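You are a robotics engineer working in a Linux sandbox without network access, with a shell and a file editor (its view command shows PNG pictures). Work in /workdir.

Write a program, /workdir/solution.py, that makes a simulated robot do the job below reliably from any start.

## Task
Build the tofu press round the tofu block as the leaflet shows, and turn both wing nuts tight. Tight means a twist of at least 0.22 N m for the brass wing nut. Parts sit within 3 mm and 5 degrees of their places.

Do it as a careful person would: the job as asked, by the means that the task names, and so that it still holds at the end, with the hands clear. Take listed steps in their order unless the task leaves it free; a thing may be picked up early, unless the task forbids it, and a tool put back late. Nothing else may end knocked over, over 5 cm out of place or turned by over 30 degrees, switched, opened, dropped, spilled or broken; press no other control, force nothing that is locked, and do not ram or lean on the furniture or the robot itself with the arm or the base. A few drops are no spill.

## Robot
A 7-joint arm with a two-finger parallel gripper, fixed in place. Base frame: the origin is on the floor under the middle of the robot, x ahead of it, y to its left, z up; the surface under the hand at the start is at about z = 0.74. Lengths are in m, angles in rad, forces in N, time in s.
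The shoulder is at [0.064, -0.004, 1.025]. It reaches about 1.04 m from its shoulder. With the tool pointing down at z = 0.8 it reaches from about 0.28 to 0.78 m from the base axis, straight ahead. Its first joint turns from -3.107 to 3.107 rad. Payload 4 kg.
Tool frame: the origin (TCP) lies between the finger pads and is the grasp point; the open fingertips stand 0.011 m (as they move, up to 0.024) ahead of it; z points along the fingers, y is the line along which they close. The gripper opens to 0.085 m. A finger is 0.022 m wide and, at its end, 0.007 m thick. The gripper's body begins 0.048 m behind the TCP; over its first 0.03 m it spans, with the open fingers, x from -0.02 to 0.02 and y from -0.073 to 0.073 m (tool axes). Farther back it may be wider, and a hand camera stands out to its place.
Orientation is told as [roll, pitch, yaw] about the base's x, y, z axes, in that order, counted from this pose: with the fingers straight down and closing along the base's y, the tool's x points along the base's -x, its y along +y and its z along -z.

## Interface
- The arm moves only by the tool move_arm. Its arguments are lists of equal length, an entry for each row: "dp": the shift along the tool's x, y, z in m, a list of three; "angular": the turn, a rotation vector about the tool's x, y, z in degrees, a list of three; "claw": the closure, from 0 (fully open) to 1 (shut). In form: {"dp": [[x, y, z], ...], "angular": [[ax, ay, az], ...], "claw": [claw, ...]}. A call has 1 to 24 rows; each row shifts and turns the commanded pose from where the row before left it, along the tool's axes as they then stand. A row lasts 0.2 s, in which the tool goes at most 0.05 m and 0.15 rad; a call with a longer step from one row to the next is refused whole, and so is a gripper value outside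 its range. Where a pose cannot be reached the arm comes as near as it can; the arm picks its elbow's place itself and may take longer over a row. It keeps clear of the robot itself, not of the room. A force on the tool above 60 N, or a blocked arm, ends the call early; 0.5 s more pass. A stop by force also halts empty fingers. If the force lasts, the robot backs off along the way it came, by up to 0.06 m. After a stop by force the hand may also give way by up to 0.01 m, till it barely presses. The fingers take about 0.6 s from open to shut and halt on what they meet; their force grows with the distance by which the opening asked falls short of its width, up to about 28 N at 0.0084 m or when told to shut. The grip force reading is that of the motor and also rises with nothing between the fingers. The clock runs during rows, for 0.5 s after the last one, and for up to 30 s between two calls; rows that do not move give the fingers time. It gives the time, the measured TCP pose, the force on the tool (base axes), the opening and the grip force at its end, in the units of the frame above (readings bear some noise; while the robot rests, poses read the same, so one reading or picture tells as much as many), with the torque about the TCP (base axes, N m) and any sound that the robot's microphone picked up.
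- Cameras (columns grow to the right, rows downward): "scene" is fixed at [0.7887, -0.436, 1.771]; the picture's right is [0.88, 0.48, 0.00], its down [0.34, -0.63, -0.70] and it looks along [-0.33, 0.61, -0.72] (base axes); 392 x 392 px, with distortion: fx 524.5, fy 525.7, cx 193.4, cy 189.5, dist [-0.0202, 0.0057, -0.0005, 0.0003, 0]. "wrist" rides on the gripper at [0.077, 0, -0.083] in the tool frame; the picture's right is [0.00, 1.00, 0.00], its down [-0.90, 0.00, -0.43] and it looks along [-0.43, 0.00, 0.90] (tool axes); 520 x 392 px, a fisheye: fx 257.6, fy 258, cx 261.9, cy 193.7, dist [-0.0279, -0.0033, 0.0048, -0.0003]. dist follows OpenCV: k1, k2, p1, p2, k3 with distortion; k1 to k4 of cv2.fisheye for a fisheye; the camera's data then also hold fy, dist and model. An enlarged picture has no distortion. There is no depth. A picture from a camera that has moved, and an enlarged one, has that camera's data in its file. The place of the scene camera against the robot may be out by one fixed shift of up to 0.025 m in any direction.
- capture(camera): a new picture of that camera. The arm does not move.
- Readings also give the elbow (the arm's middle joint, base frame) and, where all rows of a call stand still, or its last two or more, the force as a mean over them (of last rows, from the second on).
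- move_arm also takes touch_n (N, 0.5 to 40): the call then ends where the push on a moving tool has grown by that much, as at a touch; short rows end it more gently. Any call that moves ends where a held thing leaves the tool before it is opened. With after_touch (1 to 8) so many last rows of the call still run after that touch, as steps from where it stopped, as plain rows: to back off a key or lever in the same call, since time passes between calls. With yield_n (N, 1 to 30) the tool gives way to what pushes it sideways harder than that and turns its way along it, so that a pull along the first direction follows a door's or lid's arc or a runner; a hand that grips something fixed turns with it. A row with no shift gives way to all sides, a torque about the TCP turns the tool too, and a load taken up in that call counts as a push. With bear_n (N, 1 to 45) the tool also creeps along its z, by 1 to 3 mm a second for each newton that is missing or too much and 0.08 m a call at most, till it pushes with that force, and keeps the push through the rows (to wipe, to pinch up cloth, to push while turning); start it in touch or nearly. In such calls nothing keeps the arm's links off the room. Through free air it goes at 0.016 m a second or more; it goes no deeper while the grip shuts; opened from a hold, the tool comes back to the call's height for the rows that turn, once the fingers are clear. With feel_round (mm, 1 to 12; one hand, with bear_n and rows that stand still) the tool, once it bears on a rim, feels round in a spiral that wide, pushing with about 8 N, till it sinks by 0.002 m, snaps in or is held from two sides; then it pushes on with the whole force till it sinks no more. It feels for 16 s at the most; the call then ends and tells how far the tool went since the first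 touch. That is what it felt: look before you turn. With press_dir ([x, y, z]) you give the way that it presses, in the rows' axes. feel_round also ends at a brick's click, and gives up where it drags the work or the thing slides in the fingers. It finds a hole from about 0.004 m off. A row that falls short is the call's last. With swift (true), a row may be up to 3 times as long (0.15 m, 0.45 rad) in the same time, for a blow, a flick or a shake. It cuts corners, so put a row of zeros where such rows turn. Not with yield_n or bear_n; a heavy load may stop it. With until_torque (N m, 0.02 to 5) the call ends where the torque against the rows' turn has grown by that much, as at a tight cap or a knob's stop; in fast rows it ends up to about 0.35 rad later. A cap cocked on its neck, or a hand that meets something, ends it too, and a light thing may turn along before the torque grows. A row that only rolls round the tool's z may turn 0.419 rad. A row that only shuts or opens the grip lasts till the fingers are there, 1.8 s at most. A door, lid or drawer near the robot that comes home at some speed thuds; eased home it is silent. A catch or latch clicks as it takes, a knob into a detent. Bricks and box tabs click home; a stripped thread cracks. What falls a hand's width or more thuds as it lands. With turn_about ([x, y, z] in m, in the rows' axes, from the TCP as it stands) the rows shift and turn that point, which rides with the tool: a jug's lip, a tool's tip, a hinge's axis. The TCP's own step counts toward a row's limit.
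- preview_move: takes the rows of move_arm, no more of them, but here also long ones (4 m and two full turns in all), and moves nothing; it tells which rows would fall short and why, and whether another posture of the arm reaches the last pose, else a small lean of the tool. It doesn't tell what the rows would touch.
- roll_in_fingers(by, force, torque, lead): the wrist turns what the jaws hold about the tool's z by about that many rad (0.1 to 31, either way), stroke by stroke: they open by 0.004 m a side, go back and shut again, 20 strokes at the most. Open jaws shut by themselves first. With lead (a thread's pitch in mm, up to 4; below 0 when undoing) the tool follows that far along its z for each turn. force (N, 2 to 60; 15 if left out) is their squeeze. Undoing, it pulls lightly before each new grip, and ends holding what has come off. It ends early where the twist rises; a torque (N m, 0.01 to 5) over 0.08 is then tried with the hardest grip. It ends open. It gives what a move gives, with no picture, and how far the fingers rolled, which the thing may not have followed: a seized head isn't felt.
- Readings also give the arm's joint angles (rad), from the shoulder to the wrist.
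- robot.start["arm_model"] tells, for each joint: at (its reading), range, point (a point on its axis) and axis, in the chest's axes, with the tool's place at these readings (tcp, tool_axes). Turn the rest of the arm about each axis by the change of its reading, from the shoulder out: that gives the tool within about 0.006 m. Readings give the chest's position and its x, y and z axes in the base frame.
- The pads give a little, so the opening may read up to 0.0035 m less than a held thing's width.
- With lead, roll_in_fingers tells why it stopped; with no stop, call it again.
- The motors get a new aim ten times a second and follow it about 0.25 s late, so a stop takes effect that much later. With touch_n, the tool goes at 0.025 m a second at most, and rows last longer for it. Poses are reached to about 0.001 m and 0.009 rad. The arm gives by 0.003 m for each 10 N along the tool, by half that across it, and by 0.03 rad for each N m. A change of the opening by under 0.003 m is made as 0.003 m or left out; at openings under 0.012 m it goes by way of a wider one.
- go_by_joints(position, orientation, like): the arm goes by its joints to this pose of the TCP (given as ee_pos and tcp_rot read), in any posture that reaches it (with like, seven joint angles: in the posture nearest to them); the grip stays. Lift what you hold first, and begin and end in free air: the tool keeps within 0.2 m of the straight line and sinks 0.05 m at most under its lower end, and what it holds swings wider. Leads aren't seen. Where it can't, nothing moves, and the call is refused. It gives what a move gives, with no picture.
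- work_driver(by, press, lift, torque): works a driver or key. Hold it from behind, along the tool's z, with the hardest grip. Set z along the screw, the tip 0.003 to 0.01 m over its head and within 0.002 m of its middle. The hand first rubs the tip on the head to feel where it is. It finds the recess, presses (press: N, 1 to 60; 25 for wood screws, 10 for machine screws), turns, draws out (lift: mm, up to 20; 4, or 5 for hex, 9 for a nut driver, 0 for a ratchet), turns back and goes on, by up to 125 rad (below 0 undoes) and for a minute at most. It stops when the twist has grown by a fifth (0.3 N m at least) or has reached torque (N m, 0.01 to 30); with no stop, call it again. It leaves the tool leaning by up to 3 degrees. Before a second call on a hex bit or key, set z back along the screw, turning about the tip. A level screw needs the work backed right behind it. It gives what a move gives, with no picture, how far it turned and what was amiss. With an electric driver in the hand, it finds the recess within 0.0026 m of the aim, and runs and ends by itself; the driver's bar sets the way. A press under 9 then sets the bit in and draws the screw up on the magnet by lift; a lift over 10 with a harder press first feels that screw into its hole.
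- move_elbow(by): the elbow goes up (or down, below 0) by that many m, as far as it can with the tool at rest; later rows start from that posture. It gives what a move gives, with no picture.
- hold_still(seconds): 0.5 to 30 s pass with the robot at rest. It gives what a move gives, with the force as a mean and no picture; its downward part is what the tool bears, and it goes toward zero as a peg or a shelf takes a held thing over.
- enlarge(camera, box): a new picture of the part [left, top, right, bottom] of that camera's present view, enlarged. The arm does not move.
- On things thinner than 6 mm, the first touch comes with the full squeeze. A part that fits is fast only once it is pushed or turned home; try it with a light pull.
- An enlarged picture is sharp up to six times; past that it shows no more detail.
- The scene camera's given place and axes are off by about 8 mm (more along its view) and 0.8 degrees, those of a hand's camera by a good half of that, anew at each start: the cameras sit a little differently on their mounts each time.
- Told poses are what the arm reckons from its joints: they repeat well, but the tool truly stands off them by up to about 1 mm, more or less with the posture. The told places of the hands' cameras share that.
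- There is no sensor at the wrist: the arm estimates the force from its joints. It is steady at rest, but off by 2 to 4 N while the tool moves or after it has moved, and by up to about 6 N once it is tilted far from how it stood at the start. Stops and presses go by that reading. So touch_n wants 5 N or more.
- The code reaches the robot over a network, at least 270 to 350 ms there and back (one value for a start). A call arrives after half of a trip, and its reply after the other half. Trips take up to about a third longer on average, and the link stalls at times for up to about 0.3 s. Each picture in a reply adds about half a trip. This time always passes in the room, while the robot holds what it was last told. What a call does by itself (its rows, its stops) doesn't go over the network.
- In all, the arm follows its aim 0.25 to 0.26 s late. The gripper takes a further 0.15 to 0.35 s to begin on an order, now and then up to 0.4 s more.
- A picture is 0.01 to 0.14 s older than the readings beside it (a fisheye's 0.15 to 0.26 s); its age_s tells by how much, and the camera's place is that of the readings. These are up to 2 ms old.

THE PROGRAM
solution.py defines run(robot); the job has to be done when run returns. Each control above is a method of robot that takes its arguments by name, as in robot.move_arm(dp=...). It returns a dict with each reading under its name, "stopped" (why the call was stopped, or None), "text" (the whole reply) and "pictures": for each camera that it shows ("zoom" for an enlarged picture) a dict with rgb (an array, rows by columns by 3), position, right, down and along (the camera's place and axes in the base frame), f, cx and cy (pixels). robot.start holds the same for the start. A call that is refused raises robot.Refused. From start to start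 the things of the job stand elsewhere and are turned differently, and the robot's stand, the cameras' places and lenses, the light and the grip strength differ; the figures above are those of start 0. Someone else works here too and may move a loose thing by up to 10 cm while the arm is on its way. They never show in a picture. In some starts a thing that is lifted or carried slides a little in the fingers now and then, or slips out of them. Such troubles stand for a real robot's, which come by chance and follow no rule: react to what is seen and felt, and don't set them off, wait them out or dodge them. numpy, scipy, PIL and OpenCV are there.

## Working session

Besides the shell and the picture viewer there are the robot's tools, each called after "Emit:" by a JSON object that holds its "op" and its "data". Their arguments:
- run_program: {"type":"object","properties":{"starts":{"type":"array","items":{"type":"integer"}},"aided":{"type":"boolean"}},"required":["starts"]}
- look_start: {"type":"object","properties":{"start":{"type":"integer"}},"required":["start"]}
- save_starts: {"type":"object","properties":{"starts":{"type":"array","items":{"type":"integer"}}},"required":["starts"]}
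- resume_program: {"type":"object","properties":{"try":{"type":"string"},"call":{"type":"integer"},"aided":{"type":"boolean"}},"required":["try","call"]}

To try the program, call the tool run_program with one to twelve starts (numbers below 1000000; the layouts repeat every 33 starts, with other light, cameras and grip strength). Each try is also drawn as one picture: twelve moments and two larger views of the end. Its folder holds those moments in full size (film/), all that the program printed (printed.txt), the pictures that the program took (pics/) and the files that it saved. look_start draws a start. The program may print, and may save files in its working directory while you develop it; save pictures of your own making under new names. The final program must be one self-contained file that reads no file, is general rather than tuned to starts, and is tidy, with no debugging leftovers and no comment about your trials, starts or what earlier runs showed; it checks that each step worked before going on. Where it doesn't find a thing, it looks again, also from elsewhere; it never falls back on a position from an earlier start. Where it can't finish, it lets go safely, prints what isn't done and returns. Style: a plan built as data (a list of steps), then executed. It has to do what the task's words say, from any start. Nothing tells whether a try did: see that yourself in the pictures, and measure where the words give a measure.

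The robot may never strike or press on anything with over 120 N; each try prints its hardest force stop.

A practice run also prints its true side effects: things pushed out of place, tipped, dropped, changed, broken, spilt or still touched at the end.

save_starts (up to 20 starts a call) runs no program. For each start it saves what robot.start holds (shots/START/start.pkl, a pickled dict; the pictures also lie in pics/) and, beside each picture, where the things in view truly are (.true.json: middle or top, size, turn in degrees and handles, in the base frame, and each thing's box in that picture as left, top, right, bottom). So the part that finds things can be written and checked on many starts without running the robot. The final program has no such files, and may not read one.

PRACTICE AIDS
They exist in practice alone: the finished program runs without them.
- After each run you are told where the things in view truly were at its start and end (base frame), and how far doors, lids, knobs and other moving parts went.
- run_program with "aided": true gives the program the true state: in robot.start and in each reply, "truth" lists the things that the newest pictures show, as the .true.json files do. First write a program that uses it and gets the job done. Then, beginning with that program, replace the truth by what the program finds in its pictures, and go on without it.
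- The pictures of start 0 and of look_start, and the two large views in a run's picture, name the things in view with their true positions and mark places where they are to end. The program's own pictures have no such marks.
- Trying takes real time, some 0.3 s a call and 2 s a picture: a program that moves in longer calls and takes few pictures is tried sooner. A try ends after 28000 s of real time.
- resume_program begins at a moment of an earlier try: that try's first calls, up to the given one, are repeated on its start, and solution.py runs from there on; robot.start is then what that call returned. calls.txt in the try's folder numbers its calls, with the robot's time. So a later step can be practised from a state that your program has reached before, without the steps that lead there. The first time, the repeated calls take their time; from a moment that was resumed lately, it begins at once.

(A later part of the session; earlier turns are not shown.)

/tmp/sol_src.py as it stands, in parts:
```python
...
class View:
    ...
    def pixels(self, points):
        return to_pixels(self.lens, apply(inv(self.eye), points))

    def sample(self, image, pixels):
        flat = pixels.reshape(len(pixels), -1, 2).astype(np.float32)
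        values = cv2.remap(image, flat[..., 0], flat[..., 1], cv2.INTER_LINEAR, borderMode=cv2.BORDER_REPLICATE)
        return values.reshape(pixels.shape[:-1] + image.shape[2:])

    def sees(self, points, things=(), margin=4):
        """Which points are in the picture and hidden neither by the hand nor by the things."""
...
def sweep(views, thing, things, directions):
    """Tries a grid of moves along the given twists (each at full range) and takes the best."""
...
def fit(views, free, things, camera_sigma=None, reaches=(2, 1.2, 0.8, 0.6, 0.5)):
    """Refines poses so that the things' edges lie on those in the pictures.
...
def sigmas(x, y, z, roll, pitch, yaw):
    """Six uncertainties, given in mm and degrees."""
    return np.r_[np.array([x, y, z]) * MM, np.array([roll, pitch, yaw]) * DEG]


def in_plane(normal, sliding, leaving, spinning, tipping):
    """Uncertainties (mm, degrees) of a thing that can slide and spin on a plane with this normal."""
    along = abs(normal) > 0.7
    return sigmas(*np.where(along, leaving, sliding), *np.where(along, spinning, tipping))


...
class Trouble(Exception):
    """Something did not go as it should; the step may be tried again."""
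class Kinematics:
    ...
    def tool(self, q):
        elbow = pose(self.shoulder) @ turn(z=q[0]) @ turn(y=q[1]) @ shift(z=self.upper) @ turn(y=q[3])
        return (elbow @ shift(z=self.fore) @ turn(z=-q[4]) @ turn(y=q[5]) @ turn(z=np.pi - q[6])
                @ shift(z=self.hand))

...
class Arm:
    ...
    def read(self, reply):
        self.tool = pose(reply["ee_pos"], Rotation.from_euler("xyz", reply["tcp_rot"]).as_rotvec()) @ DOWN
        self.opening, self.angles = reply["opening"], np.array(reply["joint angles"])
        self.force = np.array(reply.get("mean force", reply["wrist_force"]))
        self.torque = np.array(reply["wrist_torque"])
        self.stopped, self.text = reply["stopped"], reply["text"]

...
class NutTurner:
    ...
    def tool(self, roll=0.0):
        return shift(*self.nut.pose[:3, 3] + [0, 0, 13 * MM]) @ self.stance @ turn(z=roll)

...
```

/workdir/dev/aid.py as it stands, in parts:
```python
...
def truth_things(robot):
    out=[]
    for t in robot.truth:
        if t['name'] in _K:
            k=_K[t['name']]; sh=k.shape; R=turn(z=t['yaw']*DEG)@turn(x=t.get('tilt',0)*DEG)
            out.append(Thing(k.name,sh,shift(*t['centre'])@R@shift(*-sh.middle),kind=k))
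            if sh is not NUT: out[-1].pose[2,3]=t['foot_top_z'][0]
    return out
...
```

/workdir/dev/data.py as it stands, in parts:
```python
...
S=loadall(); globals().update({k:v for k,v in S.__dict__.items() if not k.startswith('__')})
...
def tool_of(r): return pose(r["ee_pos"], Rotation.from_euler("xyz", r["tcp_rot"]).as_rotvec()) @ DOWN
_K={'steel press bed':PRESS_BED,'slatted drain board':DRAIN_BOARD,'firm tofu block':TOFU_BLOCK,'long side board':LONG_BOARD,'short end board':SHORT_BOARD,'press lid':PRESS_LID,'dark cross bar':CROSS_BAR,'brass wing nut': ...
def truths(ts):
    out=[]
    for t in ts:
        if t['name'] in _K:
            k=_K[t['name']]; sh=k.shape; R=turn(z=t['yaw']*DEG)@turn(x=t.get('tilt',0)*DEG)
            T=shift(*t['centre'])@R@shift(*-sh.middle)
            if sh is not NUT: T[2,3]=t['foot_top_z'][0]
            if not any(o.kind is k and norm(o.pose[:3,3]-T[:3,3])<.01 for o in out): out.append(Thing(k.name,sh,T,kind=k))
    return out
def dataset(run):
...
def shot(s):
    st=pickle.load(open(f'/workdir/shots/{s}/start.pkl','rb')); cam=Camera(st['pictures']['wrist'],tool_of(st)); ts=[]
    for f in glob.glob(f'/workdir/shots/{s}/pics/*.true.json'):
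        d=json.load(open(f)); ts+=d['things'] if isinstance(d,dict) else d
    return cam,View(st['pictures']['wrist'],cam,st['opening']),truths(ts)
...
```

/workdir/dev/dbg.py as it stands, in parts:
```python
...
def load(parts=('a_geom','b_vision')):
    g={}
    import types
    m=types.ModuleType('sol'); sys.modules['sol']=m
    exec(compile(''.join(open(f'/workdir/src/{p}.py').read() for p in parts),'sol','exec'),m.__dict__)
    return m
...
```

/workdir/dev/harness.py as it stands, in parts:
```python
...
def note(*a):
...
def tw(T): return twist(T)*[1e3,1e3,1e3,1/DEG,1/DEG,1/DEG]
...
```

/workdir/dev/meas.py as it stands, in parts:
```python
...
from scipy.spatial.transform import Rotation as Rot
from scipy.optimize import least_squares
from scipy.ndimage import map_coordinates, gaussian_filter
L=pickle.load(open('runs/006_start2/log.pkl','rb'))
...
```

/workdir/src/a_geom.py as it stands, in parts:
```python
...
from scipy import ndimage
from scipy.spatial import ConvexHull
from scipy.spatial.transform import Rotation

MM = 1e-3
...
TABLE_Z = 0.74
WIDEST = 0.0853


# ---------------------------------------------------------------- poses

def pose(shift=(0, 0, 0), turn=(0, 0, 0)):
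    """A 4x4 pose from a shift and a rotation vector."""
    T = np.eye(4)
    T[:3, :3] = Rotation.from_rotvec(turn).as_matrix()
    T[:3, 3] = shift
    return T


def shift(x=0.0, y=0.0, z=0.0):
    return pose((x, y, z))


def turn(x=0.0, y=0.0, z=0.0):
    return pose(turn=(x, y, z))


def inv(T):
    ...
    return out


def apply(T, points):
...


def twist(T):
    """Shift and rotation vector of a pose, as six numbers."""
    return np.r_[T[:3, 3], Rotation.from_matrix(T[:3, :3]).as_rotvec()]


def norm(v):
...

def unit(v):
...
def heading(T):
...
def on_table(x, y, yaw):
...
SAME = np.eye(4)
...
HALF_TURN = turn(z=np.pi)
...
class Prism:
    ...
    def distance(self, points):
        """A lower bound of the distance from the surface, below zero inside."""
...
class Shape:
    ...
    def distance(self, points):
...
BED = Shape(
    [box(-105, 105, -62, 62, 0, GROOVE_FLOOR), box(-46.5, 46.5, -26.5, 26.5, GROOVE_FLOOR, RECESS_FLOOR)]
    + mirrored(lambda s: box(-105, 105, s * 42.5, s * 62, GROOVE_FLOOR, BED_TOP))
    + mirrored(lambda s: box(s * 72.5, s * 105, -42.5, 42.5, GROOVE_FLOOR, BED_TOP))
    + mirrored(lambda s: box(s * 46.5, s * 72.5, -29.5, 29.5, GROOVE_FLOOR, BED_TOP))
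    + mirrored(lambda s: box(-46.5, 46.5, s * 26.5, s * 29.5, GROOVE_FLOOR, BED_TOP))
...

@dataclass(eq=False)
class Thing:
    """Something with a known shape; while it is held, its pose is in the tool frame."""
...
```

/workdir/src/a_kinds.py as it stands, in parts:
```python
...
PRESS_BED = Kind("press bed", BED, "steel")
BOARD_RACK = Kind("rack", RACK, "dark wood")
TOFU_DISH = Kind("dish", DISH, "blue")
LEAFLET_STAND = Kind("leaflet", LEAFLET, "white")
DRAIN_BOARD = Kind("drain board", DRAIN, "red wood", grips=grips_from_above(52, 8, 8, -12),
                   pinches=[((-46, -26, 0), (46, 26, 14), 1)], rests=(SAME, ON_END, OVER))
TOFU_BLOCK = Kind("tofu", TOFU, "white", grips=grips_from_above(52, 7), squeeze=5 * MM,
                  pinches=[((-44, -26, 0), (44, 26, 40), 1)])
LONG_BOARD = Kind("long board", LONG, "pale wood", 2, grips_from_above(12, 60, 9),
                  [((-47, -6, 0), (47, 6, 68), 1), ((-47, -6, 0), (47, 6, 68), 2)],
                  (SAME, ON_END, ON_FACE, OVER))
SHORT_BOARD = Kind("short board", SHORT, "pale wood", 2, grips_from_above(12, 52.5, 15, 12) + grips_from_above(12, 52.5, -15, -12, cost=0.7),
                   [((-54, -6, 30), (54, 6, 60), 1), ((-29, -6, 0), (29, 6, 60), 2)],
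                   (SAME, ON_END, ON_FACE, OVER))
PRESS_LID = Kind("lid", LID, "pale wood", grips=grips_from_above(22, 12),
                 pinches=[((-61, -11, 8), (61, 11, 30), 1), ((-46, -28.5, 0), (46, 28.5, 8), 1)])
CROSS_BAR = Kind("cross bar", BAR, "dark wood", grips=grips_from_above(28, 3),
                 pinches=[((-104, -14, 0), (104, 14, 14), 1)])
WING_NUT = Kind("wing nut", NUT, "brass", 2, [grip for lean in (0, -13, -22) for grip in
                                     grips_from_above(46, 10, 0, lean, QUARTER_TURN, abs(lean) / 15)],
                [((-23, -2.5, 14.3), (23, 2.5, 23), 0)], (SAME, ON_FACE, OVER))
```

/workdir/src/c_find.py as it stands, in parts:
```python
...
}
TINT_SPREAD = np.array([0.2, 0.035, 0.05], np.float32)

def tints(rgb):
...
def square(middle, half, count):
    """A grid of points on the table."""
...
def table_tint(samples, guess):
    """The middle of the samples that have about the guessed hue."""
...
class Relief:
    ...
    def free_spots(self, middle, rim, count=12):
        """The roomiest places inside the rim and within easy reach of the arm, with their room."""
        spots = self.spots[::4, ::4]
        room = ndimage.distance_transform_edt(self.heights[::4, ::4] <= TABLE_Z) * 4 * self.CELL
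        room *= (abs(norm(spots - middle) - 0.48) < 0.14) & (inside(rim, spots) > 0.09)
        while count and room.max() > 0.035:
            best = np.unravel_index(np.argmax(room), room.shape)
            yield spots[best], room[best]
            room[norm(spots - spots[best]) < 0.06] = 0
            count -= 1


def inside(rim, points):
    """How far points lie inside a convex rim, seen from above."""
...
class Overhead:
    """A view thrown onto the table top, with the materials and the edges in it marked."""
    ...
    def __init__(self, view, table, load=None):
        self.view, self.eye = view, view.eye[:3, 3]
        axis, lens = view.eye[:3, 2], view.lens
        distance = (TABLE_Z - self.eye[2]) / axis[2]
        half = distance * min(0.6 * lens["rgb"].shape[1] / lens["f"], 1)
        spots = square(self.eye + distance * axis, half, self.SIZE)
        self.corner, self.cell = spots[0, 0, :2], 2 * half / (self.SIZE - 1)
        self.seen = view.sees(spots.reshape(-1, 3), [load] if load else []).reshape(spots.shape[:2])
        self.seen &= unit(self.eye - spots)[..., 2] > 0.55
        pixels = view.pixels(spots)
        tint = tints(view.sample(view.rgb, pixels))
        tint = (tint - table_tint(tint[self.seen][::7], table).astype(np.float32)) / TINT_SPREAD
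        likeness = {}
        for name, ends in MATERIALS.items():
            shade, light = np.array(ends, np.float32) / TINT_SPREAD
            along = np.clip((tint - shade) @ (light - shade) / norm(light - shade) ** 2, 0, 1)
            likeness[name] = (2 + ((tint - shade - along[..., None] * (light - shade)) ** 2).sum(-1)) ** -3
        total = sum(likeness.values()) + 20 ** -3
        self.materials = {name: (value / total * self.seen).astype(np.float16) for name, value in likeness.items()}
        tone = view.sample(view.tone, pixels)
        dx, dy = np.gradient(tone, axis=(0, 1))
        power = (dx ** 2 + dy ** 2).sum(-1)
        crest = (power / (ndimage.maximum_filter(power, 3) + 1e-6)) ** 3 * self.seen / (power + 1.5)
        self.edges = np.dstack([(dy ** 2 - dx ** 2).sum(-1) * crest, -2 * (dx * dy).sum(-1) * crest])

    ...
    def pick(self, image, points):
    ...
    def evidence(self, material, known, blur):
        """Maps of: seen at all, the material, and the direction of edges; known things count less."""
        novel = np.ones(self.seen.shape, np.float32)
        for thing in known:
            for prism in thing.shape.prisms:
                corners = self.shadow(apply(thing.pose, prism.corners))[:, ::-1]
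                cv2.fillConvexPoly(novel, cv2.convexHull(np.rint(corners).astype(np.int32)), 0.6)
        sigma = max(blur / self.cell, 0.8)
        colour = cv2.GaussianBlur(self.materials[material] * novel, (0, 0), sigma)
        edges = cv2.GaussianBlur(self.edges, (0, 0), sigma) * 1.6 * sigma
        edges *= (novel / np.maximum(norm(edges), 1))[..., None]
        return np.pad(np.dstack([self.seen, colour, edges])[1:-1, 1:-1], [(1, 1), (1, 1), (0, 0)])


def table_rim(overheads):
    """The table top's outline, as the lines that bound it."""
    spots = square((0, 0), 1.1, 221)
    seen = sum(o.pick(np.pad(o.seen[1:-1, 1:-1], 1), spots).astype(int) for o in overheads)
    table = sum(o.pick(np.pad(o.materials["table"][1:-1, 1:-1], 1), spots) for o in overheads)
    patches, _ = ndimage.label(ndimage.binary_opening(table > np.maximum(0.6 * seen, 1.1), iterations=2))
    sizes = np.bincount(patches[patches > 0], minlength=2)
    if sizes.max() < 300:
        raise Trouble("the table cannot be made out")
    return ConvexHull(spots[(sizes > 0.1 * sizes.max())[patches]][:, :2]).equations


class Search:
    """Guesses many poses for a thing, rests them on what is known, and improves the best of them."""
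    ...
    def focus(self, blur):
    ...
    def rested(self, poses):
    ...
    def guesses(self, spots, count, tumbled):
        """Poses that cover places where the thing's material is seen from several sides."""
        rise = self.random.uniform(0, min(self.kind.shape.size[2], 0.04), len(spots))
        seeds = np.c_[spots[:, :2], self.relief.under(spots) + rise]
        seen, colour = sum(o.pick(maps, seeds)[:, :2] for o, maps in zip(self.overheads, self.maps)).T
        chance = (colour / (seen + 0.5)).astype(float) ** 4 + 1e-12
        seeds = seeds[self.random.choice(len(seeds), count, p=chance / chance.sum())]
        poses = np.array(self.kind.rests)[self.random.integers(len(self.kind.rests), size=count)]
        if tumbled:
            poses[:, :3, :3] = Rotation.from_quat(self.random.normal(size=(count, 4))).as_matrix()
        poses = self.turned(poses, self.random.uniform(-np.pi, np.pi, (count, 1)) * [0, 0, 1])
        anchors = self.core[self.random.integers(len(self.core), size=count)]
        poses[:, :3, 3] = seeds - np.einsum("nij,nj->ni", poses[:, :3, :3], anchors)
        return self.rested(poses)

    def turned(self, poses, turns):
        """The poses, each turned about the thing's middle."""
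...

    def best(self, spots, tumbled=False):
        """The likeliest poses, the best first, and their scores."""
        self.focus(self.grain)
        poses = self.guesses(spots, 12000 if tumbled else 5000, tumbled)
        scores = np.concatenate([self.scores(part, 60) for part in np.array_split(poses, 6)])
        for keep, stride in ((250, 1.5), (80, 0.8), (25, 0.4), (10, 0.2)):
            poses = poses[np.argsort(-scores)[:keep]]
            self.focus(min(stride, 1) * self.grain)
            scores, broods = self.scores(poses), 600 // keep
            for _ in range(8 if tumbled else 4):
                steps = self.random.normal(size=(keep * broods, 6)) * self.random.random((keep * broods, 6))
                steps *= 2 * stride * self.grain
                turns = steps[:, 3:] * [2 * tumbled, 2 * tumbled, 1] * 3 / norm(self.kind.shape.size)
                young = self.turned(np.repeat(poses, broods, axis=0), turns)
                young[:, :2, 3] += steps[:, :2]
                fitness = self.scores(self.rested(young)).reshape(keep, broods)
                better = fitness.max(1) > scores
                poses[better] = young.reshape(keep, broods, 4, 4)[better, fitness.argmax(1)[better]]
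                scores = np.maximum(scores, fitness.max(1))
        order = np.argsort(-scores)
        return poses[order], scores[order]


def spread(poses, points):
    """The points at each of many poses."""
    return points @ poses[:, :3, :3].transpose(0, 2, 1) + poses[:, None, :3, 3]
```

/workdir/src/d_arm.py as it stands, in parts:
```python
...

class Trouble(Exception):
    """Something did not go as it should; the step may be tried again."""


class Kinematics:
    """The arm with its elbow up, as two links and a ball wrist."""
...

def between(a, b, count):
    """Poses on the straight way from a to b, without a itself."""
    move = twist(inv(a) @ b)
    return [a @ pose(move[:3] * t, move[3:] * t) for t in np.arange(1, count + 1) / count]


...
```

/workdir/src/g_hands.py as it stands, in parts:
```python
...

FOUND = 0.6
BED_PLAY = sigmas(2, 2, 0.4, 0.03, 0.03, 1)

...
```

View /workdir/out/s.png

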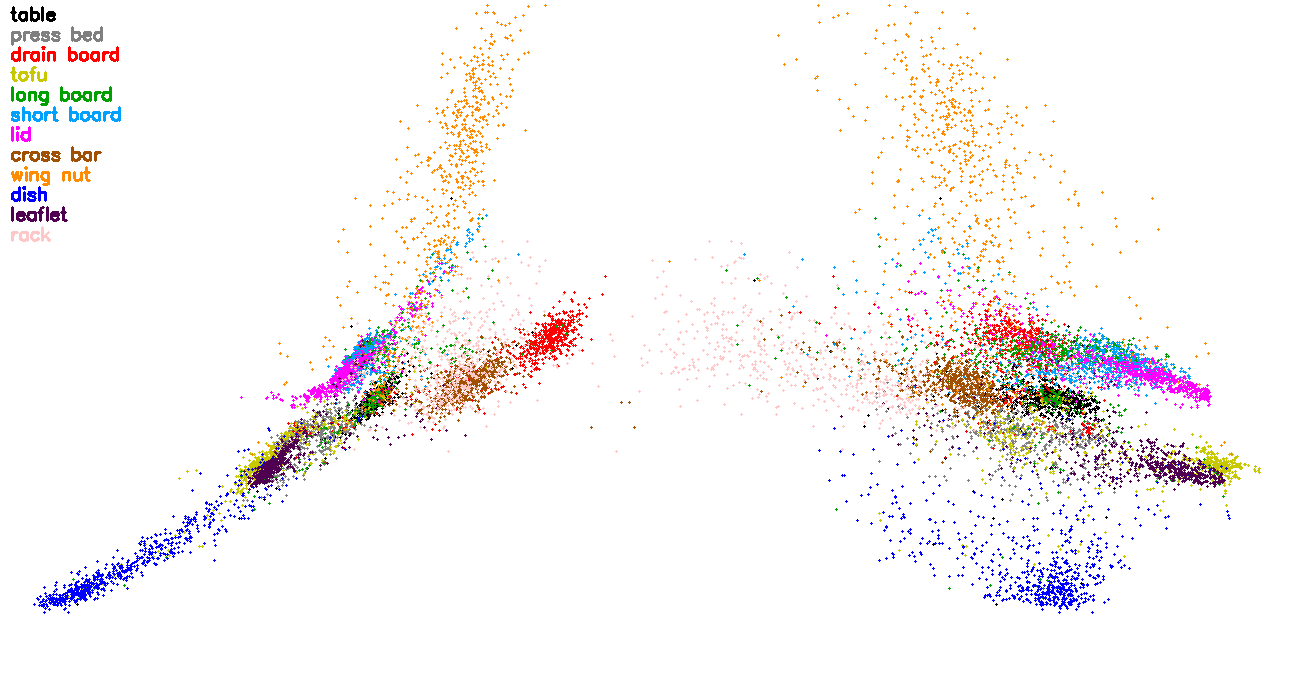

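```bash
cd /workdir && sed -i "s/getattr(S,'BOARD_RACK',Kind('rack',RACK))/BOARD_RACK/; s/getattr(S,'TOFU_DISH',Kind('dish',DISH))/TOFU_DISH/; s/getattr(S,'LEAFLET_STAND',Kind('leaflet',LEAFLET))/LEAFLET_STAND/" dev/data.py && sed -i "s/Kind('rack',RACK)/BOARD_RACK/; s/Kind('dish',DISH)/TOFU_DISH/" dev/aid.py && python3 dev/t13.py && python3 dev/t13.py runs/028_*
```

```text
0 [ 0.02 -0.01 -0.02]; 1 [ 0.14 -0.   -0.01]; 2 [-0.07  0.    0.  ]; 3 [-0.02 -0.   -0.  ]; 4 [-0.07  0.01  0.01]; 5 [ 0.07 -0.01 -0.01]; 6 [ 0.03 -0.01 -0.01]; 7 [ 0.04 -0.   -0.01]; 8 [0. 0. 0.]; 9 [-0.15  0.01  0.01]; 10 [ 0.06 -0.   -0.  ]; 11 [-0.06  0.01  0.02]; 12 [0.06 0.1  0.08]; 13 [ 0.02 -0.   -0.01]; 14 [-0.08  0.01  0.01]; 15 [ 0.13 -0.01 -0.01]; 16 [ 0.14 -0.   -0.01]; 17 [-0.15  0.    0.  ]; 18 [0.03 0.01 0.01]; 19 [-0.05  0.    0.  ]; 20 [-0.03  0.    0.01]; 21 [0.03 0.01 0.  ]; 22 [-0.03  0.01  0.02]; 23 [ 0.16 -0.   -0.  ]; 24 [ 0.09 -0.   -0.  ]; 25 [-0.03  0.01  0.  ]; 26 [0.05 0.   0.  ]; 27 [-0.03 -0.   -0.  ]; 28 [ 0. -0. -0.]; 29 [0.09 0.   0.  ]; 30 [-0.2   0.03  0.05]; 31 [-0.01  0.   -0.  ]; 32 [ 0.1  -0.   -0.01]; 2.6834306716918945
2.7934253215789795
2.6967363357543945
2.6005477905273438
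```

View /workdir/out/s.png

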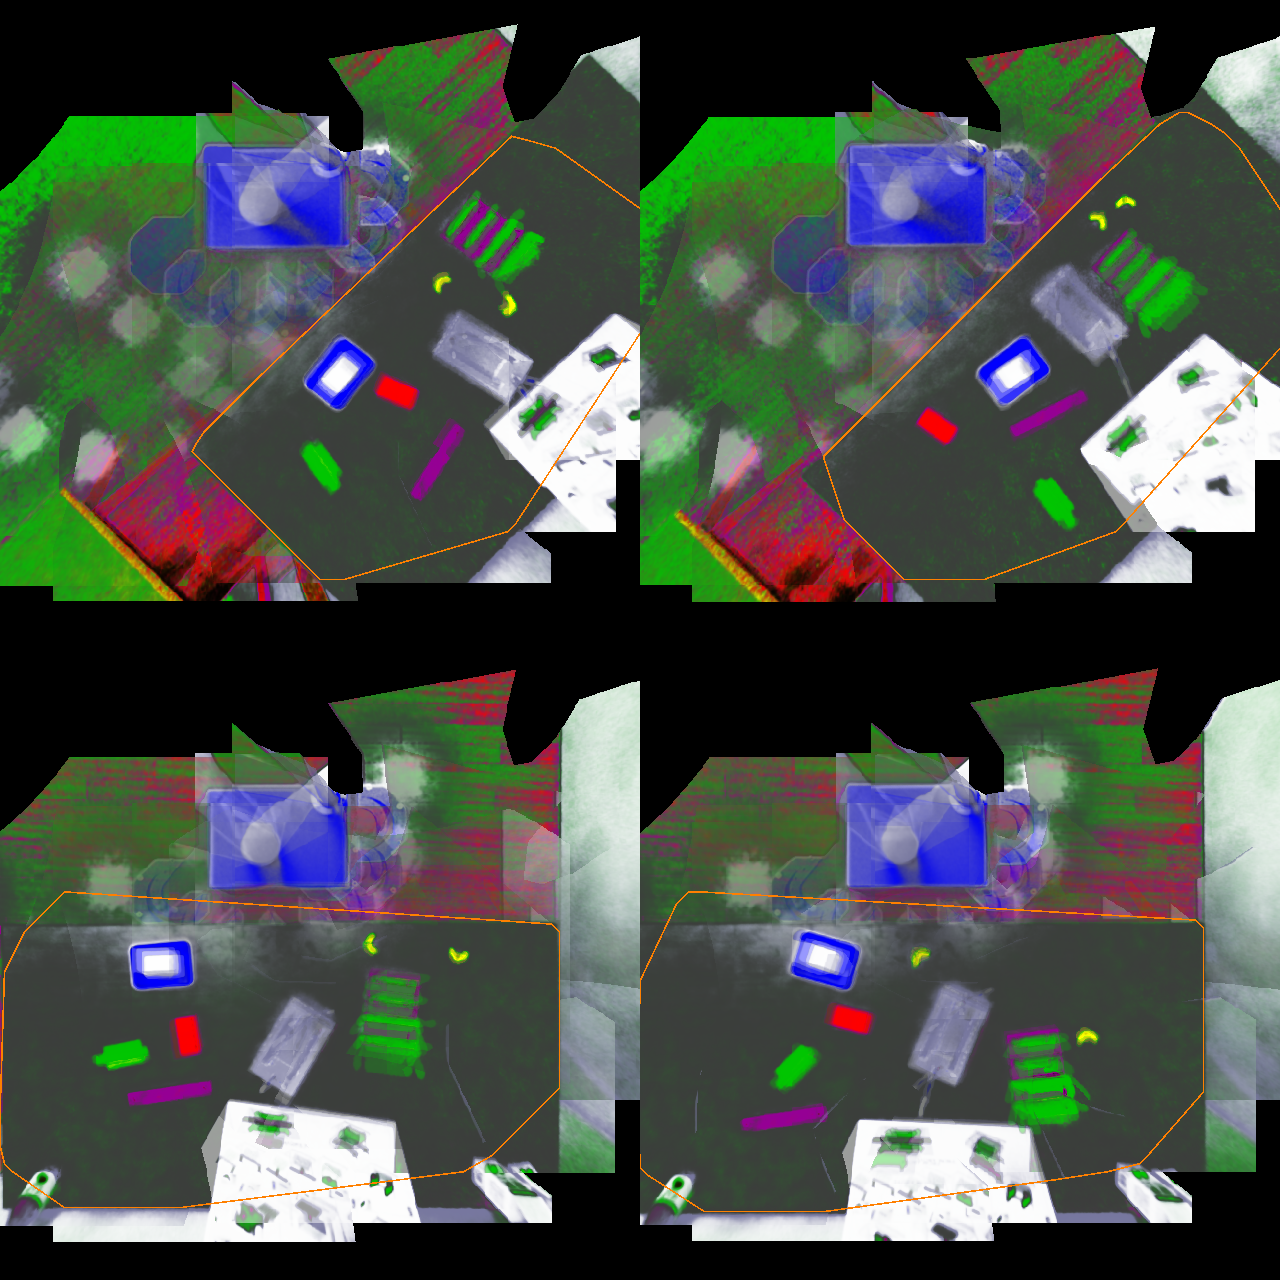

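```bash
cd /workdir && cat > dev/t10.py <<'E'
import sys; sys.path.insert(0,'dev')
from data import *
for s in range(33):
    st=pickle.load(open(f'shots/{s}/start.pkl','rb')); p=st['pictures']['scene']; cam,v,T=shot(s)
    o,a=np.array(p['position']),np.array(p['along']); c=o+a*(TABLE_Z-o[2])/a[2]; a0=np.arctan2(c[1],c[0]-.06)
    A=np.array([t.pose[:2,3] for t in T if t.name!='leaflet']); az=np.degrees(np.arctan2(A[:,1],A[:,0]-.06)-a0)
    print(s,c[:2],'%.0f r%.2f rel %.0f %.0f far %.2f'%(np.degrees(a0),norm(c[:2]),az.min(),az.max(),norm(A-c[:2]).max()),end='\n' if s%2 else '   |  ')
E
python3 dev/t10.py
```

```text
0 [0.31 0.45] 61 r0.54 rel -49 34 far 0.44   |  1 [0.47 0.33] 39 r0.58 rel -29 56 far 0.48
2 [0.45 0.03] 5 r0.45 rel -50 58 far 0.44   |  3 [0.5  0.16] 20 r0.52 rel -37 30 far 0.29
4 [0.34 0.18] 32 r0.39 rel -53 27 far 0.43   |  5 [0.5  0.38] 41 r0.63 rel -28 45 far 0.42
6 [0.57 0.04] 4 r0.57 rel -48 46 far 0.46   |  7 [0.74 0.3 ] 24 r0.80 rel -45 31 far 0.54
8 [0.4  0.34] 45 r0.52 rel -26 42 far 0.42   |  9 [0.58 0.06] 7 r0.58 rel -54 51 far 0.47
10 [ 0.37 -0.03] -6 r0.37 rel -41 66 far 0.40   |  11 [0.39 0.42] 52 r0.57 rel -43 39 far 0.41
12 [0.51 0.09] 12 r0.52 rel -51 48 far 0.44   |  13 [0.46 0.09] 13 r0.47 rel -36 42 far 0.43
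14 [0.53 0.11] 14 r0.54 rel -59 43 far 0.42   |  15 [0.45 0.31] 38 r0.54 rel -32 47 far 0.41
16 [0.69 0.11] 10 r0.70 rel -42 35 far 0.44   |  17 [0.48 0.08] 10 r0.48 rel -49 42 far 0.39
18 [0.61 0.13] 13 r0.63 rel -51 33 far 0.44   |  19 [0.34 0.49] 60 r0.60 rel -33 24 far 0.33
20 [0.54 0.21] 24 r0.58 rel -43 33 far 0.46   |  21 [0.33 0.44] 58 r0.55 rel -43 28 far 0.41
22 [0.34 0.53] 62 r0.63 rel -46 26 far 0.55   |  23 [0.45 0.04] 5 r0.45 rel -23 43 far 0.41
24 [0.54 0.13] 15 r0.56 rel -43 42 far 0.42   |  25 [0.62 0.04] 4 r0.62 rel -26 55 far 0.48
26 [0.43 0.13] 19 r0.45 rel -35 54 far 0.47   |  27 [0.57 0.1 ] 11 r0.58 rel -49 41 far 0.48
28 [0.53 0.03] 3 r0.53 rel -22 49 far 0.47   |  29 [ 0.56 -0.03] -4 r0.56 rel -47 47 far 0.46
30 [0.55 0.05] 5 r0.55 rel -48 35 far 0.46   |  31 [ 0.57 -0.05] -6 r0.57 rel -8 56 far 0.52
32 [0.35 0.41] 54 r0.54 rel -41 37 far 0.42   |  
```

```bash
cd /workdir && cat >> src/c_find.py <<'E'


def calibrate(views, thing, things):
    """Finds the camera's error from views of one thing from several sides."""
    camera, guess, sightings = views[0].camera, thing.pose, []
    for view in views:
        thing.pose = guess
        sweep([view], thing, things, [sigmas(14, 0, 0, 0, 0, 0), sigmas(0, 14, 0, 0, 0, 0), sigmas(0, 0, 0, 0, 0, 3)])
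        share = fit([view], {thing: sigmas(5, 5, 5, 0.5, 0.5, 2)}, things, reaches=(5, 4, 3, 2, 1.2, 0.8))[thing][0]
        note("  sighting", share, tw(inv(guess) @ thing.pose))
        if share > 0.4:
            sightings.append((view.tool @ camera.mount, inv(view.eye) @ thing.pose))
    if len(sightings) < 3:
        raise Trouble(f"the {thing.name} cannot be made out")

    def poses(x):
        return pose(x[:3], x[3:6]), on_table(*guess[:2, 3] + x[6:8], heading(guess) + x[8])

    def misses(x):
        error, place = poses(x)
        corners = thing.shape.corners[::2]
        gaps = [apply(eye @ error @ seen, corners) - apply(place, corners) for eye, seen in sightings]
        return np.r_[np.ravel(gaps) / MM, x[:6] / CAMERA_PLAY]

    camera.error, thing.pose = poses(least_squares(misses, np.zeros(9), loss="soft_l1", x_scale=MM).x)
    note("  coarse", tw(camera.error))
    for reaches in ((3, 2, 1.5, 1), (2, 1.2, 0.8, 0.6, 0.5)):
        share = fit(views, {thing: sigmas(2, 2, 0.1, 0.03, 0.03, 1)}, things, CAMERA_PLAY, reaches)[thing][0]
    note("  fine", tw(camera.error), share)
    if share < FOUND:
        raise Trouble("the hand camera's error cannot be measured")
E
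python3 - <<'E'
s=open('/workdir/src/c_find.py').read()
s=s.replace('TINT_SPREAD =','CAMERA_PLAY = sigmas(5, 5, 5, 0.5, 0.5, 0.5)\nFOUND = 0.6\nTINT_SPREAD =')
open('/workdir/src/c_find.py','w').write(s)
s=open('/workdir/src/g_hands.py').read()
s=s.replace('FOUND = 0.6\n','')
open('/workdir/src/g_hands.py','w').write(s)
s=open('/workdir/src/a_geom.py').read()
s=s.replace('from scipy.spatial import ConvexHull','from scipy.optimize import least_squares\nfrom scipy.spatial import ConvexHull')
open('/workdir/src/a_geom.py','w').write(s)
E
cat > dev/t14.py <<'E'
import sys; sys.path.insert(0,'dev')
from data import *
import time
S.note=lambda *a: print(*a) if '-v' in sys.argv else None
def err(t,T):
    best=None
    for o in T:
        if o.kind is t.kind:
            for s in (SAME,HALF_TURN):
                m=pose(t.shape.middle); e=S.tw(inv(o.pose@s@m)@t.pose@m)
                if best is None or norm(e)<norm(best): best=e
    return best
for r in sys.argv[1:]:
    if r[0]=='-': continue
    cam,W,Z,T=dataset(r); print(r); rnd=np.random.default_rng(0); t0=time.time()
    bedT=[t for t in T if t.kind is PRESS_BED][0]; v=max(W[1:8],key=lambda v:-norm(v.tool[:2,3]-bedT.pose[:2,3]))
    g=square(.55*unit(v.tool[:2,3]),.2,40).reshape(-1,3); g=g[v.sees(g)]; x=tints(v.sample(v.rgb,v.pixels(g))); tb=table_tint(x,np.median(x,0))
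    V=[v for v in W[:8] if norm(v.tool[:2,3]-bedT.pose[:2,3])<.62]
    O=[Overhead(v,tb) for v in V]; rim=table_rim(O)
    spots=square((0,0),1.1,551).reshape(-1,3); spots=spots[inside(rim,spots)>0]
    P,sc=Search(PRESS_BED,O,[],rnd).best(spots); bed=Thing('bed',BED,P[0],kind=PRESS_BED); print(len(V),'bed',sc[[0,4,9]],err(bed,T),'t %.1f'%(time.time()-t0))
    calibrate(Z,bed,[bed]); print('cal',S.tw(cam.error),err(bed,T),'t %.1f'%(time.time()-t0))
    V+=W[8:]; O=[Overhead(v,tb) for v in V]; things=[bed]
    for k in (LEAFLET_STAND,BOARD_RACK,TOFU_DISH,TOFU_BLOCK,DRAIN_BOARD,CROSS_BAR,LONG_BOARD,SHORT_BOARD,PRESS_LID,WING_NUT):
        for _ in range(k.count):
            P,sc=Search(k,O,things,rnd).best(spots); t=Thing(k.name,k.shape,P[0],kind=k); things.append(t)
            e0=err(t,T); sh=fit(V,{t:in_plane(t.pose[2,:3],3,1,3,.3)},things,reaches=(4,3,2,1.2))[t]
            print('%-12s'%k.name,sc[[0,4,9]],np.round(e0,1),np.round(err(t,T),1),'%.2f t %.1f'%(sh[0],time.time()-t0))
E
python3 dev/t14.py runs/028_start38 runs/028_start49 -v
```

```text
runs/028_start38
6 bed [0.59 0.58 0.58] [-7.61  3.59  0.    0.    0.    1.39] t 3.8
  sighting 0.8710431086360506 [ 4.13 -0.48  2.02  0.35  0.43 -1.76]
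  sighting 0.9622353349778874 [ 2.35 -5.04  2.17  0.03  0.63 -1.55]
  sighting 0.8025237123181924 [ 8.23 -9.51 -0.81 -0.61  0.21 -1.51]
  sighting 0.9575541271373137 [10.53 -7.56  2.26 -0.7   0.04 -1.52]
  sighting 0.8554408034021046 [12.92 -3.24 -0.16 -0.12 -0.53 -1.55]
  coarse [ 2.19 -1.03  1.74 -0.34  0.42  0.04]
  fine [ 2.48 -1.93  2.06 -0.47  0.33  0.26] 0.859996171207188
cal [ 2.48 -1.93  2.06 -0.47  0.33  0.26] [-0.18 -0.08 -0.25 -0.04  0.06 -0.32] t 5.2
leaflet      [0.88 0.88 0.79] [-0.2  2.8 -0.   0.   0.   0.2] [ 0.7  1.5  0.7 -0.3 -0.6 -0.3] 0.65 t 11.0
rack         [0.35 0.35 0.34] [-0.2 -2.7 -0.   0.   0.  -1.1] [ 0.8 -1.2 -1.3 -0.4 -0.2  0.2] 0.56 t 14.0
dish         [0.61 0.6  0.6 ] [-0.2  4.4  0.   0.   0.   0. ] [ 0.4  5.6 -1.2 -0.3  0.3 -0. ] 0.57 t 17.0
tofu         [0.53 0.53 0.52] [-0.6 -0.2 -0.9  0.   0.  -0.1] [-0.1 -0.4 -2.1  0.1  0.1 -0.8] 0.94 t 19.4
drain board  [0.68 0.68 0.68] [-0.  -0.1 -0.   0.   0.  -0.7] [-0.6 -0.5 -1.7  0.1 -0.1  0.2] 0.70 t 22.0
cross bar    [0.83 0.82 0.82] [ 0.1  0.3 -0.   0.   0.  -0.5] [-0.5 -0.8 -2.2 -0.1  0.  -0.4] 0.89 t 24.6
long board   [0.51 0.48 0.46] [-0.4  1.4 -0.6  0.   0.   0. ] [-0.7  1.  -0.2  0.   0.2  0. ] 0.81 t 26.5
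long board   [0.55 0.55 0.55] [ 674.     0.9   -6.   109.2 -143.1   -0. ] [ 672.2    0.3   -4.7  107.6 -144.1   -0.2] 0.43 t 28.4
short board  [0.48 0.48 0.47] [-687.5  -32.2   -6.   106.  -145.5   -0. ] [-688.6  -32.3   -6.   105.4 -145.9   -0. ] 0.32 t 30.5
short board  [0.42 0.39 0.38] [ 2.1 -1.2 -1.7  0.   0.  -0.7] [-0.  -1.4 -0.4  0.   0.   0.3] 0.86 t 33.1
lid          [0.36 0.36 0.35] [-142.5  681.3   44.     0.     0.   -70.6] [-142.8  681.6   42.6   -0.     0.1  -71.6] 0.41 t 35.6
wing nut     [0.74 0.74 0.74] [ 0.4  0.  -1.2  0.   2.4  0. ] [ 0.3 -1.2 -1.1  0.   1.5  0. ] 0.81 t 38.2
wing nut     [0.64 0.64 0.63] [-0.6  0.   1.2  0.   1.2  0. ] [ 0.4 -0.6  0.3  0.1 -0.  -0. ] 0.77 t 40.8
runs/028_start49
7 bed [0.62 0.62 0.61] [ 4.98  4.35 -0.    0.    0.   -0.25] t 4.1
  sighting 0.9796290072913977 [-0.18 -6.8   7.25 -0.01 -0.11  0.56]
  sighting 0.8049673730269311 [-1.32 -1.47  6.97  0.33  0.25  0.65]
  sighting 0.8956301027567474 [-10.91   0.04   4.36  -0.08   0.19   0.69]
  sighting 0.7927014344354653 [-4.22  0.67  8.54  0.23  0.08  0.52]
  sighting 0.9032738354541419 [-7.8  -8.22  7.76 -0.2   0.21  0.51]
  coarse [ 4.23  0.01  7.46 -0.04  0.1   0.07]
  fine [ 3.8   0.29  7.69 -0.01  0.13  0.23] 0.8285073862554039
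cal [ 3.8   0.29  7.69 -0.01  0.13  0.23] [0.11 0.1  0.07 0.01 0.05 0.1 ] t 5.6
leaflet      [0.9  0.9  0.89] [-3.3  2.  -0.   0.   0.   0.3] [-4.   1.8 -2.   0.3  0.4  0.5] 0.76 t 12.6
rack         [0.42 0.42 0.41] [-0.1 -0.5 -0.   0.   0.   0.1] [-0.7 -0.1 -0.6  0.5  0.3 -0.3] 0.57 t 16.2
dish         [0.63 0.63 0.63] [-3.   3.3  0.   0.   0.  -0.5] [-1.6  2.  -1.3 -0.1 -0.6 -0. ] 0.65 t 19.6
tofu         [0.61 0.59 0.55] [-216.9  631.9   -5.     0.     0.    14. ] [-217.5  629.6   -5.2    0.    -0.1   12.7] 0.39 t 21.6
drain board  [0.73 0.73 0.73] [-0.3  0.3 -0.   0.   0.  -0.6] [-1.2 -0.1 -1.2  0.  -0.2 -0.2] 0.77 t 24.7
cross bar    [0.85 0.84 0.84] [-0.5  0.5 -0.   0.   0.   0.3] [-1.4 -0.7 -3.4 -0.  -0.4  0.5] 0.95 t 27.1
long board   [0.63 0.62 0.61] [ 0.7 -2.   0.4  0.   0.  -0.6] [ 0.9 -1.4 -0.8 -0.1 -0.2 -0.3] 0.93 t 29.6
long board   [0.57 0.55 0.53] [-0.1  1.5 -0.1  0.   0.  -0.2] [-0.2  1.7 -1.1  0.1  0.1  0. ] 0.80 t 32.3
short board  [0.64 0.63 0.63] [ 581.7  -19.6   -6.    59.7 -169.8   -0. ] [-581.8   19.5   -6.5  170.5   57.1    0.1] 0.33 t 34.8
short board  [0.51 0.48 0.46] [ 1.3 -0.5 -0.9  0.   0.  -0.1] [ 1.  -0.7 -0.2 -0.2 -0.1 -0.1] 0.87 t 37.3
lid          [0.57 0.57 0.57] [-0.5  0.5 -0.   0.   0.  -0.5] [-0.5  0.3 -0.7  0.4 -0.  -0.3] 0.73 t 39.7
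wing nut     [0.72 0.72 0.72] [ 0.9  0.   0.9  0.  -1.6 -0. ] [ 1.4 -0.1  0.7  0.  -1.1 -0. ] 0.75 t 42.2
wing nut     [0.49 0.49 0.49] [ 0.9  0.   2.8  0.  -0.5 -0. ] [ 0.7 -0.4  0.2  0.   0.9  0. ] 0.72 t 45.1
```

```bash
cd /workdir && python3 - <<'E'
s=open('src/d_arm.py').read()
t='''class Trouble(Exception):
    """Something did not go as it should; the step may be tried again."""


'''
s=s.replace(t,'')
s=s.replace('''

def between(a, b, count):''','''
    def tipped(self, tool, pivot, angle):
        """The pose, tipped about a point so that the wrist comes nearer to the shoulder."""
        axis = unit(np.cross(pivot - self.shoulder, UP))
        return shift(*pivot) @ turn(*axis * angle) @ shift(*-pivot) @ tool


def between(a, b, count):''')
open('src/d_arm.py','w').write(s)
s=open('src/a_geom.py').read()
s=s.replace('''WIDEST = 0.0853

''','''WIDEST = 0.0853
UP = np.array([0.0, 0.0, 1.0])


class Trouble(Exception):
    """Something did not go as it should; the step may be tried again."""

''')
s=s.replace('''def twist(T):''','''def spread(poses, points):
    """The points at each of many poses."""
    return points @ poses[:, :3, :3].transpose(0, 2, 1) + poses[:, None, :3, 3]


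def twist(T):''')
i=s.index('@dataclass(eq=False)\nclass Thing'); s=s[:i].rstrip()+'\n'
open('src/a_geom.py','w').write(s)
s=open('src/a_kinds.py').read()
s+='''SCENE = (PRESS_BED, LEAFLET_STAND, BOARD_RACK, TOFU_DISH, TOFU_BLOCK, DRAIN_BOARD, CROSS_BAR, PRESS_LID,
         LONG_BOARD, SHORT_BOARD, WING_NUT)


class Thing:
    """One thing. Its pose is None while unknown, and in the tool frame while it is held."""

    def __init__(self, kind, place=None):
        self.kind, self.name, self.shape, self.pose = kind, kind.name, kind.shape, place
        self.held, self.seat = False, None

    @property
    def middle(self):
        return apply(self.pose, self.shape.middle)
'''
open('src/a_kinds.py','w').write(s)

s=open('src/c_find.py').read()
i=s.index('def spread'); j=s.index('def calibrate'); s=s[:i]+s[j:]
i=s.index('    def best(self'); j=s.index('def calibrate')
s=s[:i]+'''    def fittest(self, poses, scores, count, crowding):
        """The best poses, though not too many that are alike."""
        order = np.argsort(-scores)[:5 * count]
        x, z = poses[order, :3, 0], poses[order, :3, 2]
        traits = np.c_[spread(poses[order], self.kind.shape.middle[None])[:, 0] / (3 * self.grain),
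                       1.5 * z, 2 * (x[:, :, None] * x[:, None]).reshape(-1, 9)]
        rivals = np.tril(cdist(traits, traits) < 1, -1).sum(1)
        return poses[order[np.argsort(crowding * np.sqrt(rivals) - scores[order])[:count]]]

    def best(self, spots, tumbled):
        """A few different poses that fit well."""
        self.focus(self.grain)
        poses = self.guesses(spots, 12000 if tumbled else 5000, tumbled)
        scores = np.concatenate([self.scores(part, 60) for part in np.array_split(poses, 6)])
        for keep, stride in ((250, 1.5), (80, 0.8), (30, 0.4), (15, 0.2)):
            poses = self.fittest(poses, scores, keep, 0.06)
            self.focus(min(stride, 1) * self.grain)
            scores, broods = self.scores(poses), 600 // keep
            for _ in range(8 if tumbled else 4):
                steps = self.random.normal(size=(keep * broods, 5)) * self.random.random((keep * broods, 5))
                steps *= 2 * stride * self.grain
                turns = steps[:, 2:] * [2 * tumbled, 2 * tumbled, 1] * 3 / norm(self.kind.shape.size)
                young = self.turned(np.repeat(poses, broods, axis=0), turns)
                young[:, :2, 3] += steps[:, :2]
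                fitness = self.scores(self.rested(young)).reshape(keep, broods)
                better = fitness.max(1) > scores
                poses[better] = young.reshape(keep, broods, 4, 4)[better, fitness.argmax(1)[better]]
                scores = np.maximum(scores, fitness.max(1))
        return self.fittest(poses, scores, 4, 1)


def locate(thing, overheads, things, spots, random, tumbled=False, hints=()):
    """Gives a thing the pose that fits the views best; tells the share of its outline found there."""
    thing.pose = None
    search, views = Search(thing.kind, overheads, things, random), [o.view for o in overheads]
    guesses = [(T, False) for T in [*hints, *search.best(spots, False)]]
    if tumbled:
        guesses += [(T, True) for T in search.best(spots, True)]
    results = []
    for thing.pose, free in guesses:
        play = sigmas(3, 3, 3, 5, 5, 5) if free else in_plane(thing.pose[2, :3], 3, 0.5, 3, 0.3)
        share = fit(views, {thing: play}, things, reaches=(4, 3, 2, 1.2, 0.8))[thing][0]
        results.append((share + search.scores(thing.pose[None])[0] - 0.04 * free, share, thing.pose))
        note("    cand", thing.name, free, results[-1][0], share, tw(thing.pose))
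    _, share, thing.pose = max(results, key=lambda result: result[0])
    return share


'''+s[j:]
s=s.replace('''        room *= (abs(norm(spots - middle) - 0.48) < 0.14) & (inside(rim, spots) > 0.09)''','''        room *= (abs(norm(spots - middle) - 0.48) < 0.14) & (inside(rim, spots) > 0)''')
s=s.replace('''        self.seen &= unit(self.eye - spots)[..., 2] > 0.55
''','''        self.seen &= unit(self.eye - spots)[..., 2] > 0.55
        self.seen[[0, -1]] = self.seen[:, [0, -1]] = False
''')
s=s.replace('''        return np.pad(np.dstack([self.seen, colour, edges])[1:-1, 1:-1], [(1, 1), (1, 1), (0, 0)])''','''        return np.dstack([self.seen, colour * self.seen, edges])''')
s=s.replace("o.pick(np.pad(o.seen[1:-1, 1:-1], 1), spots)","o.pick(o.seen, spots)").replace('''o.pick(np.pad(o.materials["table"][1:-1, 1:-1], 1), spots)''','''o.pick(o.materials["table"], spots)''')
s=s.replace('''        chance = (colour / (seen + 0.5)).astype(float) ** 4 + 1e-12
''','''        chance = (colour / (seen + 0.5)).astype(float) ** 4 * (seeds[:, 2] < TABLE_Z + 0.17) + 1e-12
''')
open('src/c_find.py','w').write(s)
s=open('src/a_geom.py').read()
s=s.replace('from scipy.spatial.transform','from scipy.spatial.distance import cdist\nfrom scipy.spatial.transform')
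open('src/a_geom.py','w').write(s)
for f in ('dev/data.py','dev/aid.py'):
    s=open(f).read()
    s=s.replace('Thing(k.name,sh,T,kind=k)','Thing(k,T)').replace('Thing(k.name,sh,shift(*t[\'centre\'])@R@shift(*-sh.middle),kind=k)','Thing(k,shift(*t[\'centre\'])@R@shift(*-sh.middle))')
    open(f,'w').write(s)
s=open('dev/t14.py').read()
i=s.index("    P,sc=Search(PRESS_BED")
s=s[:i]+'''    things=[Thing(k) for k in SCENE for _ in range(k.count)]; bed=things[0]
    sh=locate(bed,O,things,spots,rnd); print(len(V),'bed %.2f'%sh,err(bed,T),'t %.1f'%(time.time()-t0))
    calibrate(Z[:5],bed,[bed]); print('cal',S.tw(cam.error),err(bed,T),'t %.1f'%(time.time()-t0))
    V+=W[8:13] if '028' in r else []; O=[Overhead(v,tb) for v in V]
    for t in things[1:]:
        sh=locate(t,O,things,spots,rnd); e=err(t,T)
        if t.kind is LEAFLET_STAND: spots=spots[t.shape.distance(apply(inv(t.pose),spots+[0,0,.001]))>0]
        print('%s %.2f %.1f/%.1f%s'%(t.name,sh,norm(e[:3]),norm(e[3:]),' BAD' if norm(e)>7 else ''),end=' | ')
    print('t %.1f'%(time.time()-t0))
'''
open('dev/t14.py','w').write(s)
E
(python3 dev/t14.py runs/028_start38 runs/028_start49 runs/025_start0 > /tmp/a.txt 2>&1 &  python3 dev/t14.py runs/028_start44 runs/028_start45 runs/025_start21 > /tmp/b.txt 2>&1; wait); cat /tmp/a.txt /tmp/b.txt
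```

```text
runs/028_start38
6 bed 0.55 [-8.41  2.09 -0.04  0.14  0.37  0.1 ] t 7.5
cal [ 2.48 -1.93  2.06 -0.47  0.33  0.26] [-0.18 -0.08 -0.25 -0.04  0.06 -0.32] t 9.2
leaflet 0.65 1.8/0.7 | rack 0.59 960.0/8.6 BAD | dish 0.60 2.3/0.5 | tofu 0.88 1.9/0.6 | drain board 0.80 1.4/179.9 BAD | cross bar 0.89 1.5/0.5 | lid 0.78 2.2/0.6 | long board 0.57 6.2/0.6 | long board 0.53 99.5/179.9 BAD | short board 0.51 6.0/0.2 | short board 0.49 57.6/179.8 BAD | wing nut 0.80 1.2/1.6 | wing nut 0.76 0.4/0.4 | t 58.1
runs/028_start49
7 bed 0.61 [ 7.08  3.6  -0.55  0.36 -0.54  0.11] t 5.7
cal [ 3.8   0.29  7.69 -0.01  0.13  0.24] [0.11 0.09 0.07 0.01 0.05 0.1 ] t 7.5
leaflet 0.62 3.7/0.6 | rack 0.56 0.9/0.7 | dish 0.67 2.3/0.7 | tofu 0.54 669.6/78.2 BAD | drain board 0.77 1.5/0.2 | cross bar 0.93 2.1/0.3 | lid 0.76 0.8/0.5 | long board 0.56 6.6/179.9 BAD | long board 0.80 1.6/0.1 | short board 0.88 1.2/0.3 | short board 0.87 1.1/0.2 | wing nut 0.77 1.4/1.0 | wing nut 0.73 0.7/2.2 | t 57.5
runs/025_start0
7 bed 0.41 [ 0.89  8.07 -0.02 -0.12  0.07 -0.06] t 6.9
cal [ 0.78 -7.67 -2.25  0.09 -0.31  0.96] [-0.15 -0.36 -0.04  0.04  0.05 -0.97] t 8.5
leaflet 0.55 83.4/1.2 BAD | rack 0.47 5.9/0.9 | dish 0.55 2.5/1.3 | tofu 0.38 466.6/58.0 BAD | drain board 0.73 5.3/180.0 BAD | cross bar 0.62 5.8/0.7 | lid 0.58 4.8/1.0 | long board 0.74 8.1/0.5 BAD | long board 0.70 7.8/0.8 BAD | short board 0.70 7.2/1.5 BAD | short board 0.61 7.8/0.4 BAD | wing nut 0.60 7.2/1.4 BAD | wing nut 0.61 9.4/1.6 BAD | t 41.5
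runs/028_start44
6 bed 0.58 [ 0.4   1.72  0.74  0.37  0.09 -0.06] t 7.8
cal [ 1.97  0.79  1.96  0.13 -0.48 -0.05] [-0.16  1.16 -0.15  0.08  0.02  0.03] t 9.4
leaflet 0.75 6.9/0.7 | rack 0.52 2.3/0.2 | dish 0.57 2.5/1.6 | tofu 0.81 2.8/0.3 | drain board 0.83 1.9/179.9 BAD | cross bar 0.77 1.6/0.4 | lid 0.78 4.4/0.4 | long board 0.75 2.5/0.2 | long board 0.69 2.5/0.2 | short board 0.70 2.0/0.9 | short board 0.71 2.4/0.7 | wing nut 0.64 1.5/0.2 | wing nut 0.67 1.9/0.8 | t 56.7
runs/028_start45
7 bed 0.66 [-3.11 -2.75  0.73 -0.2  -0.01  1.19] t 7.7
cal [ 3.02  0.22 -4.12  0.46 -0.34  0.21] [-0.97 -0.19  0.02  0.02  0.07 -0.12] t 9.3
leaflet 0.63 6.5/0.9 | rack 0.52 2.6/0.4 | dish 0.51 5.9/1.6 | tofu 0.57 3.5/0.3 | drain board 0.62 2.2/179.8 BAD | cross bar 0.57 3.5/0.2 | lid 0.59 5.5/0.1 | long board 0.72 2.6/0.3 | long board 0.74 2.8/0.3 | short board 0.81 2.7/0.2 | short board 0.77 2.4/0.2 | wing nut 0.66 4.3/2.5 | wing nut 0.63 2.6/0.2 | t 62.0
runs/025_start21
7 bed 0.62 [ 3.85  1.77  1.08  0.04 -0.1   0.31] t 7.3
cal [-1.09  3.36 -3.54  0.3  -0.27  0.48] [-0.47 -0.33 -0.16  0.01  0.02 -0.5 ] t 9.2
leaflet 0.74 6.3/1.0 | rack 0.51 1.6/1.3 | dish 0.69 3.1/0.6 | tofu 0.88 2.6/0.8 | drain board 0.79 3.2/0.1 | cross bar 0.88 3.2/0.2 | lid 0.94 2.8/0.3 | long board 0.84 3.7/0.6 | long board 0.83 2.8/0.3 | short board 0.95 2.9/0.3 | short board 0.85 2.8/0.4 | wing nut 0.95 2.1/0.2 | wing nut 0.74 0.6/1.2 | t 38.1
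```

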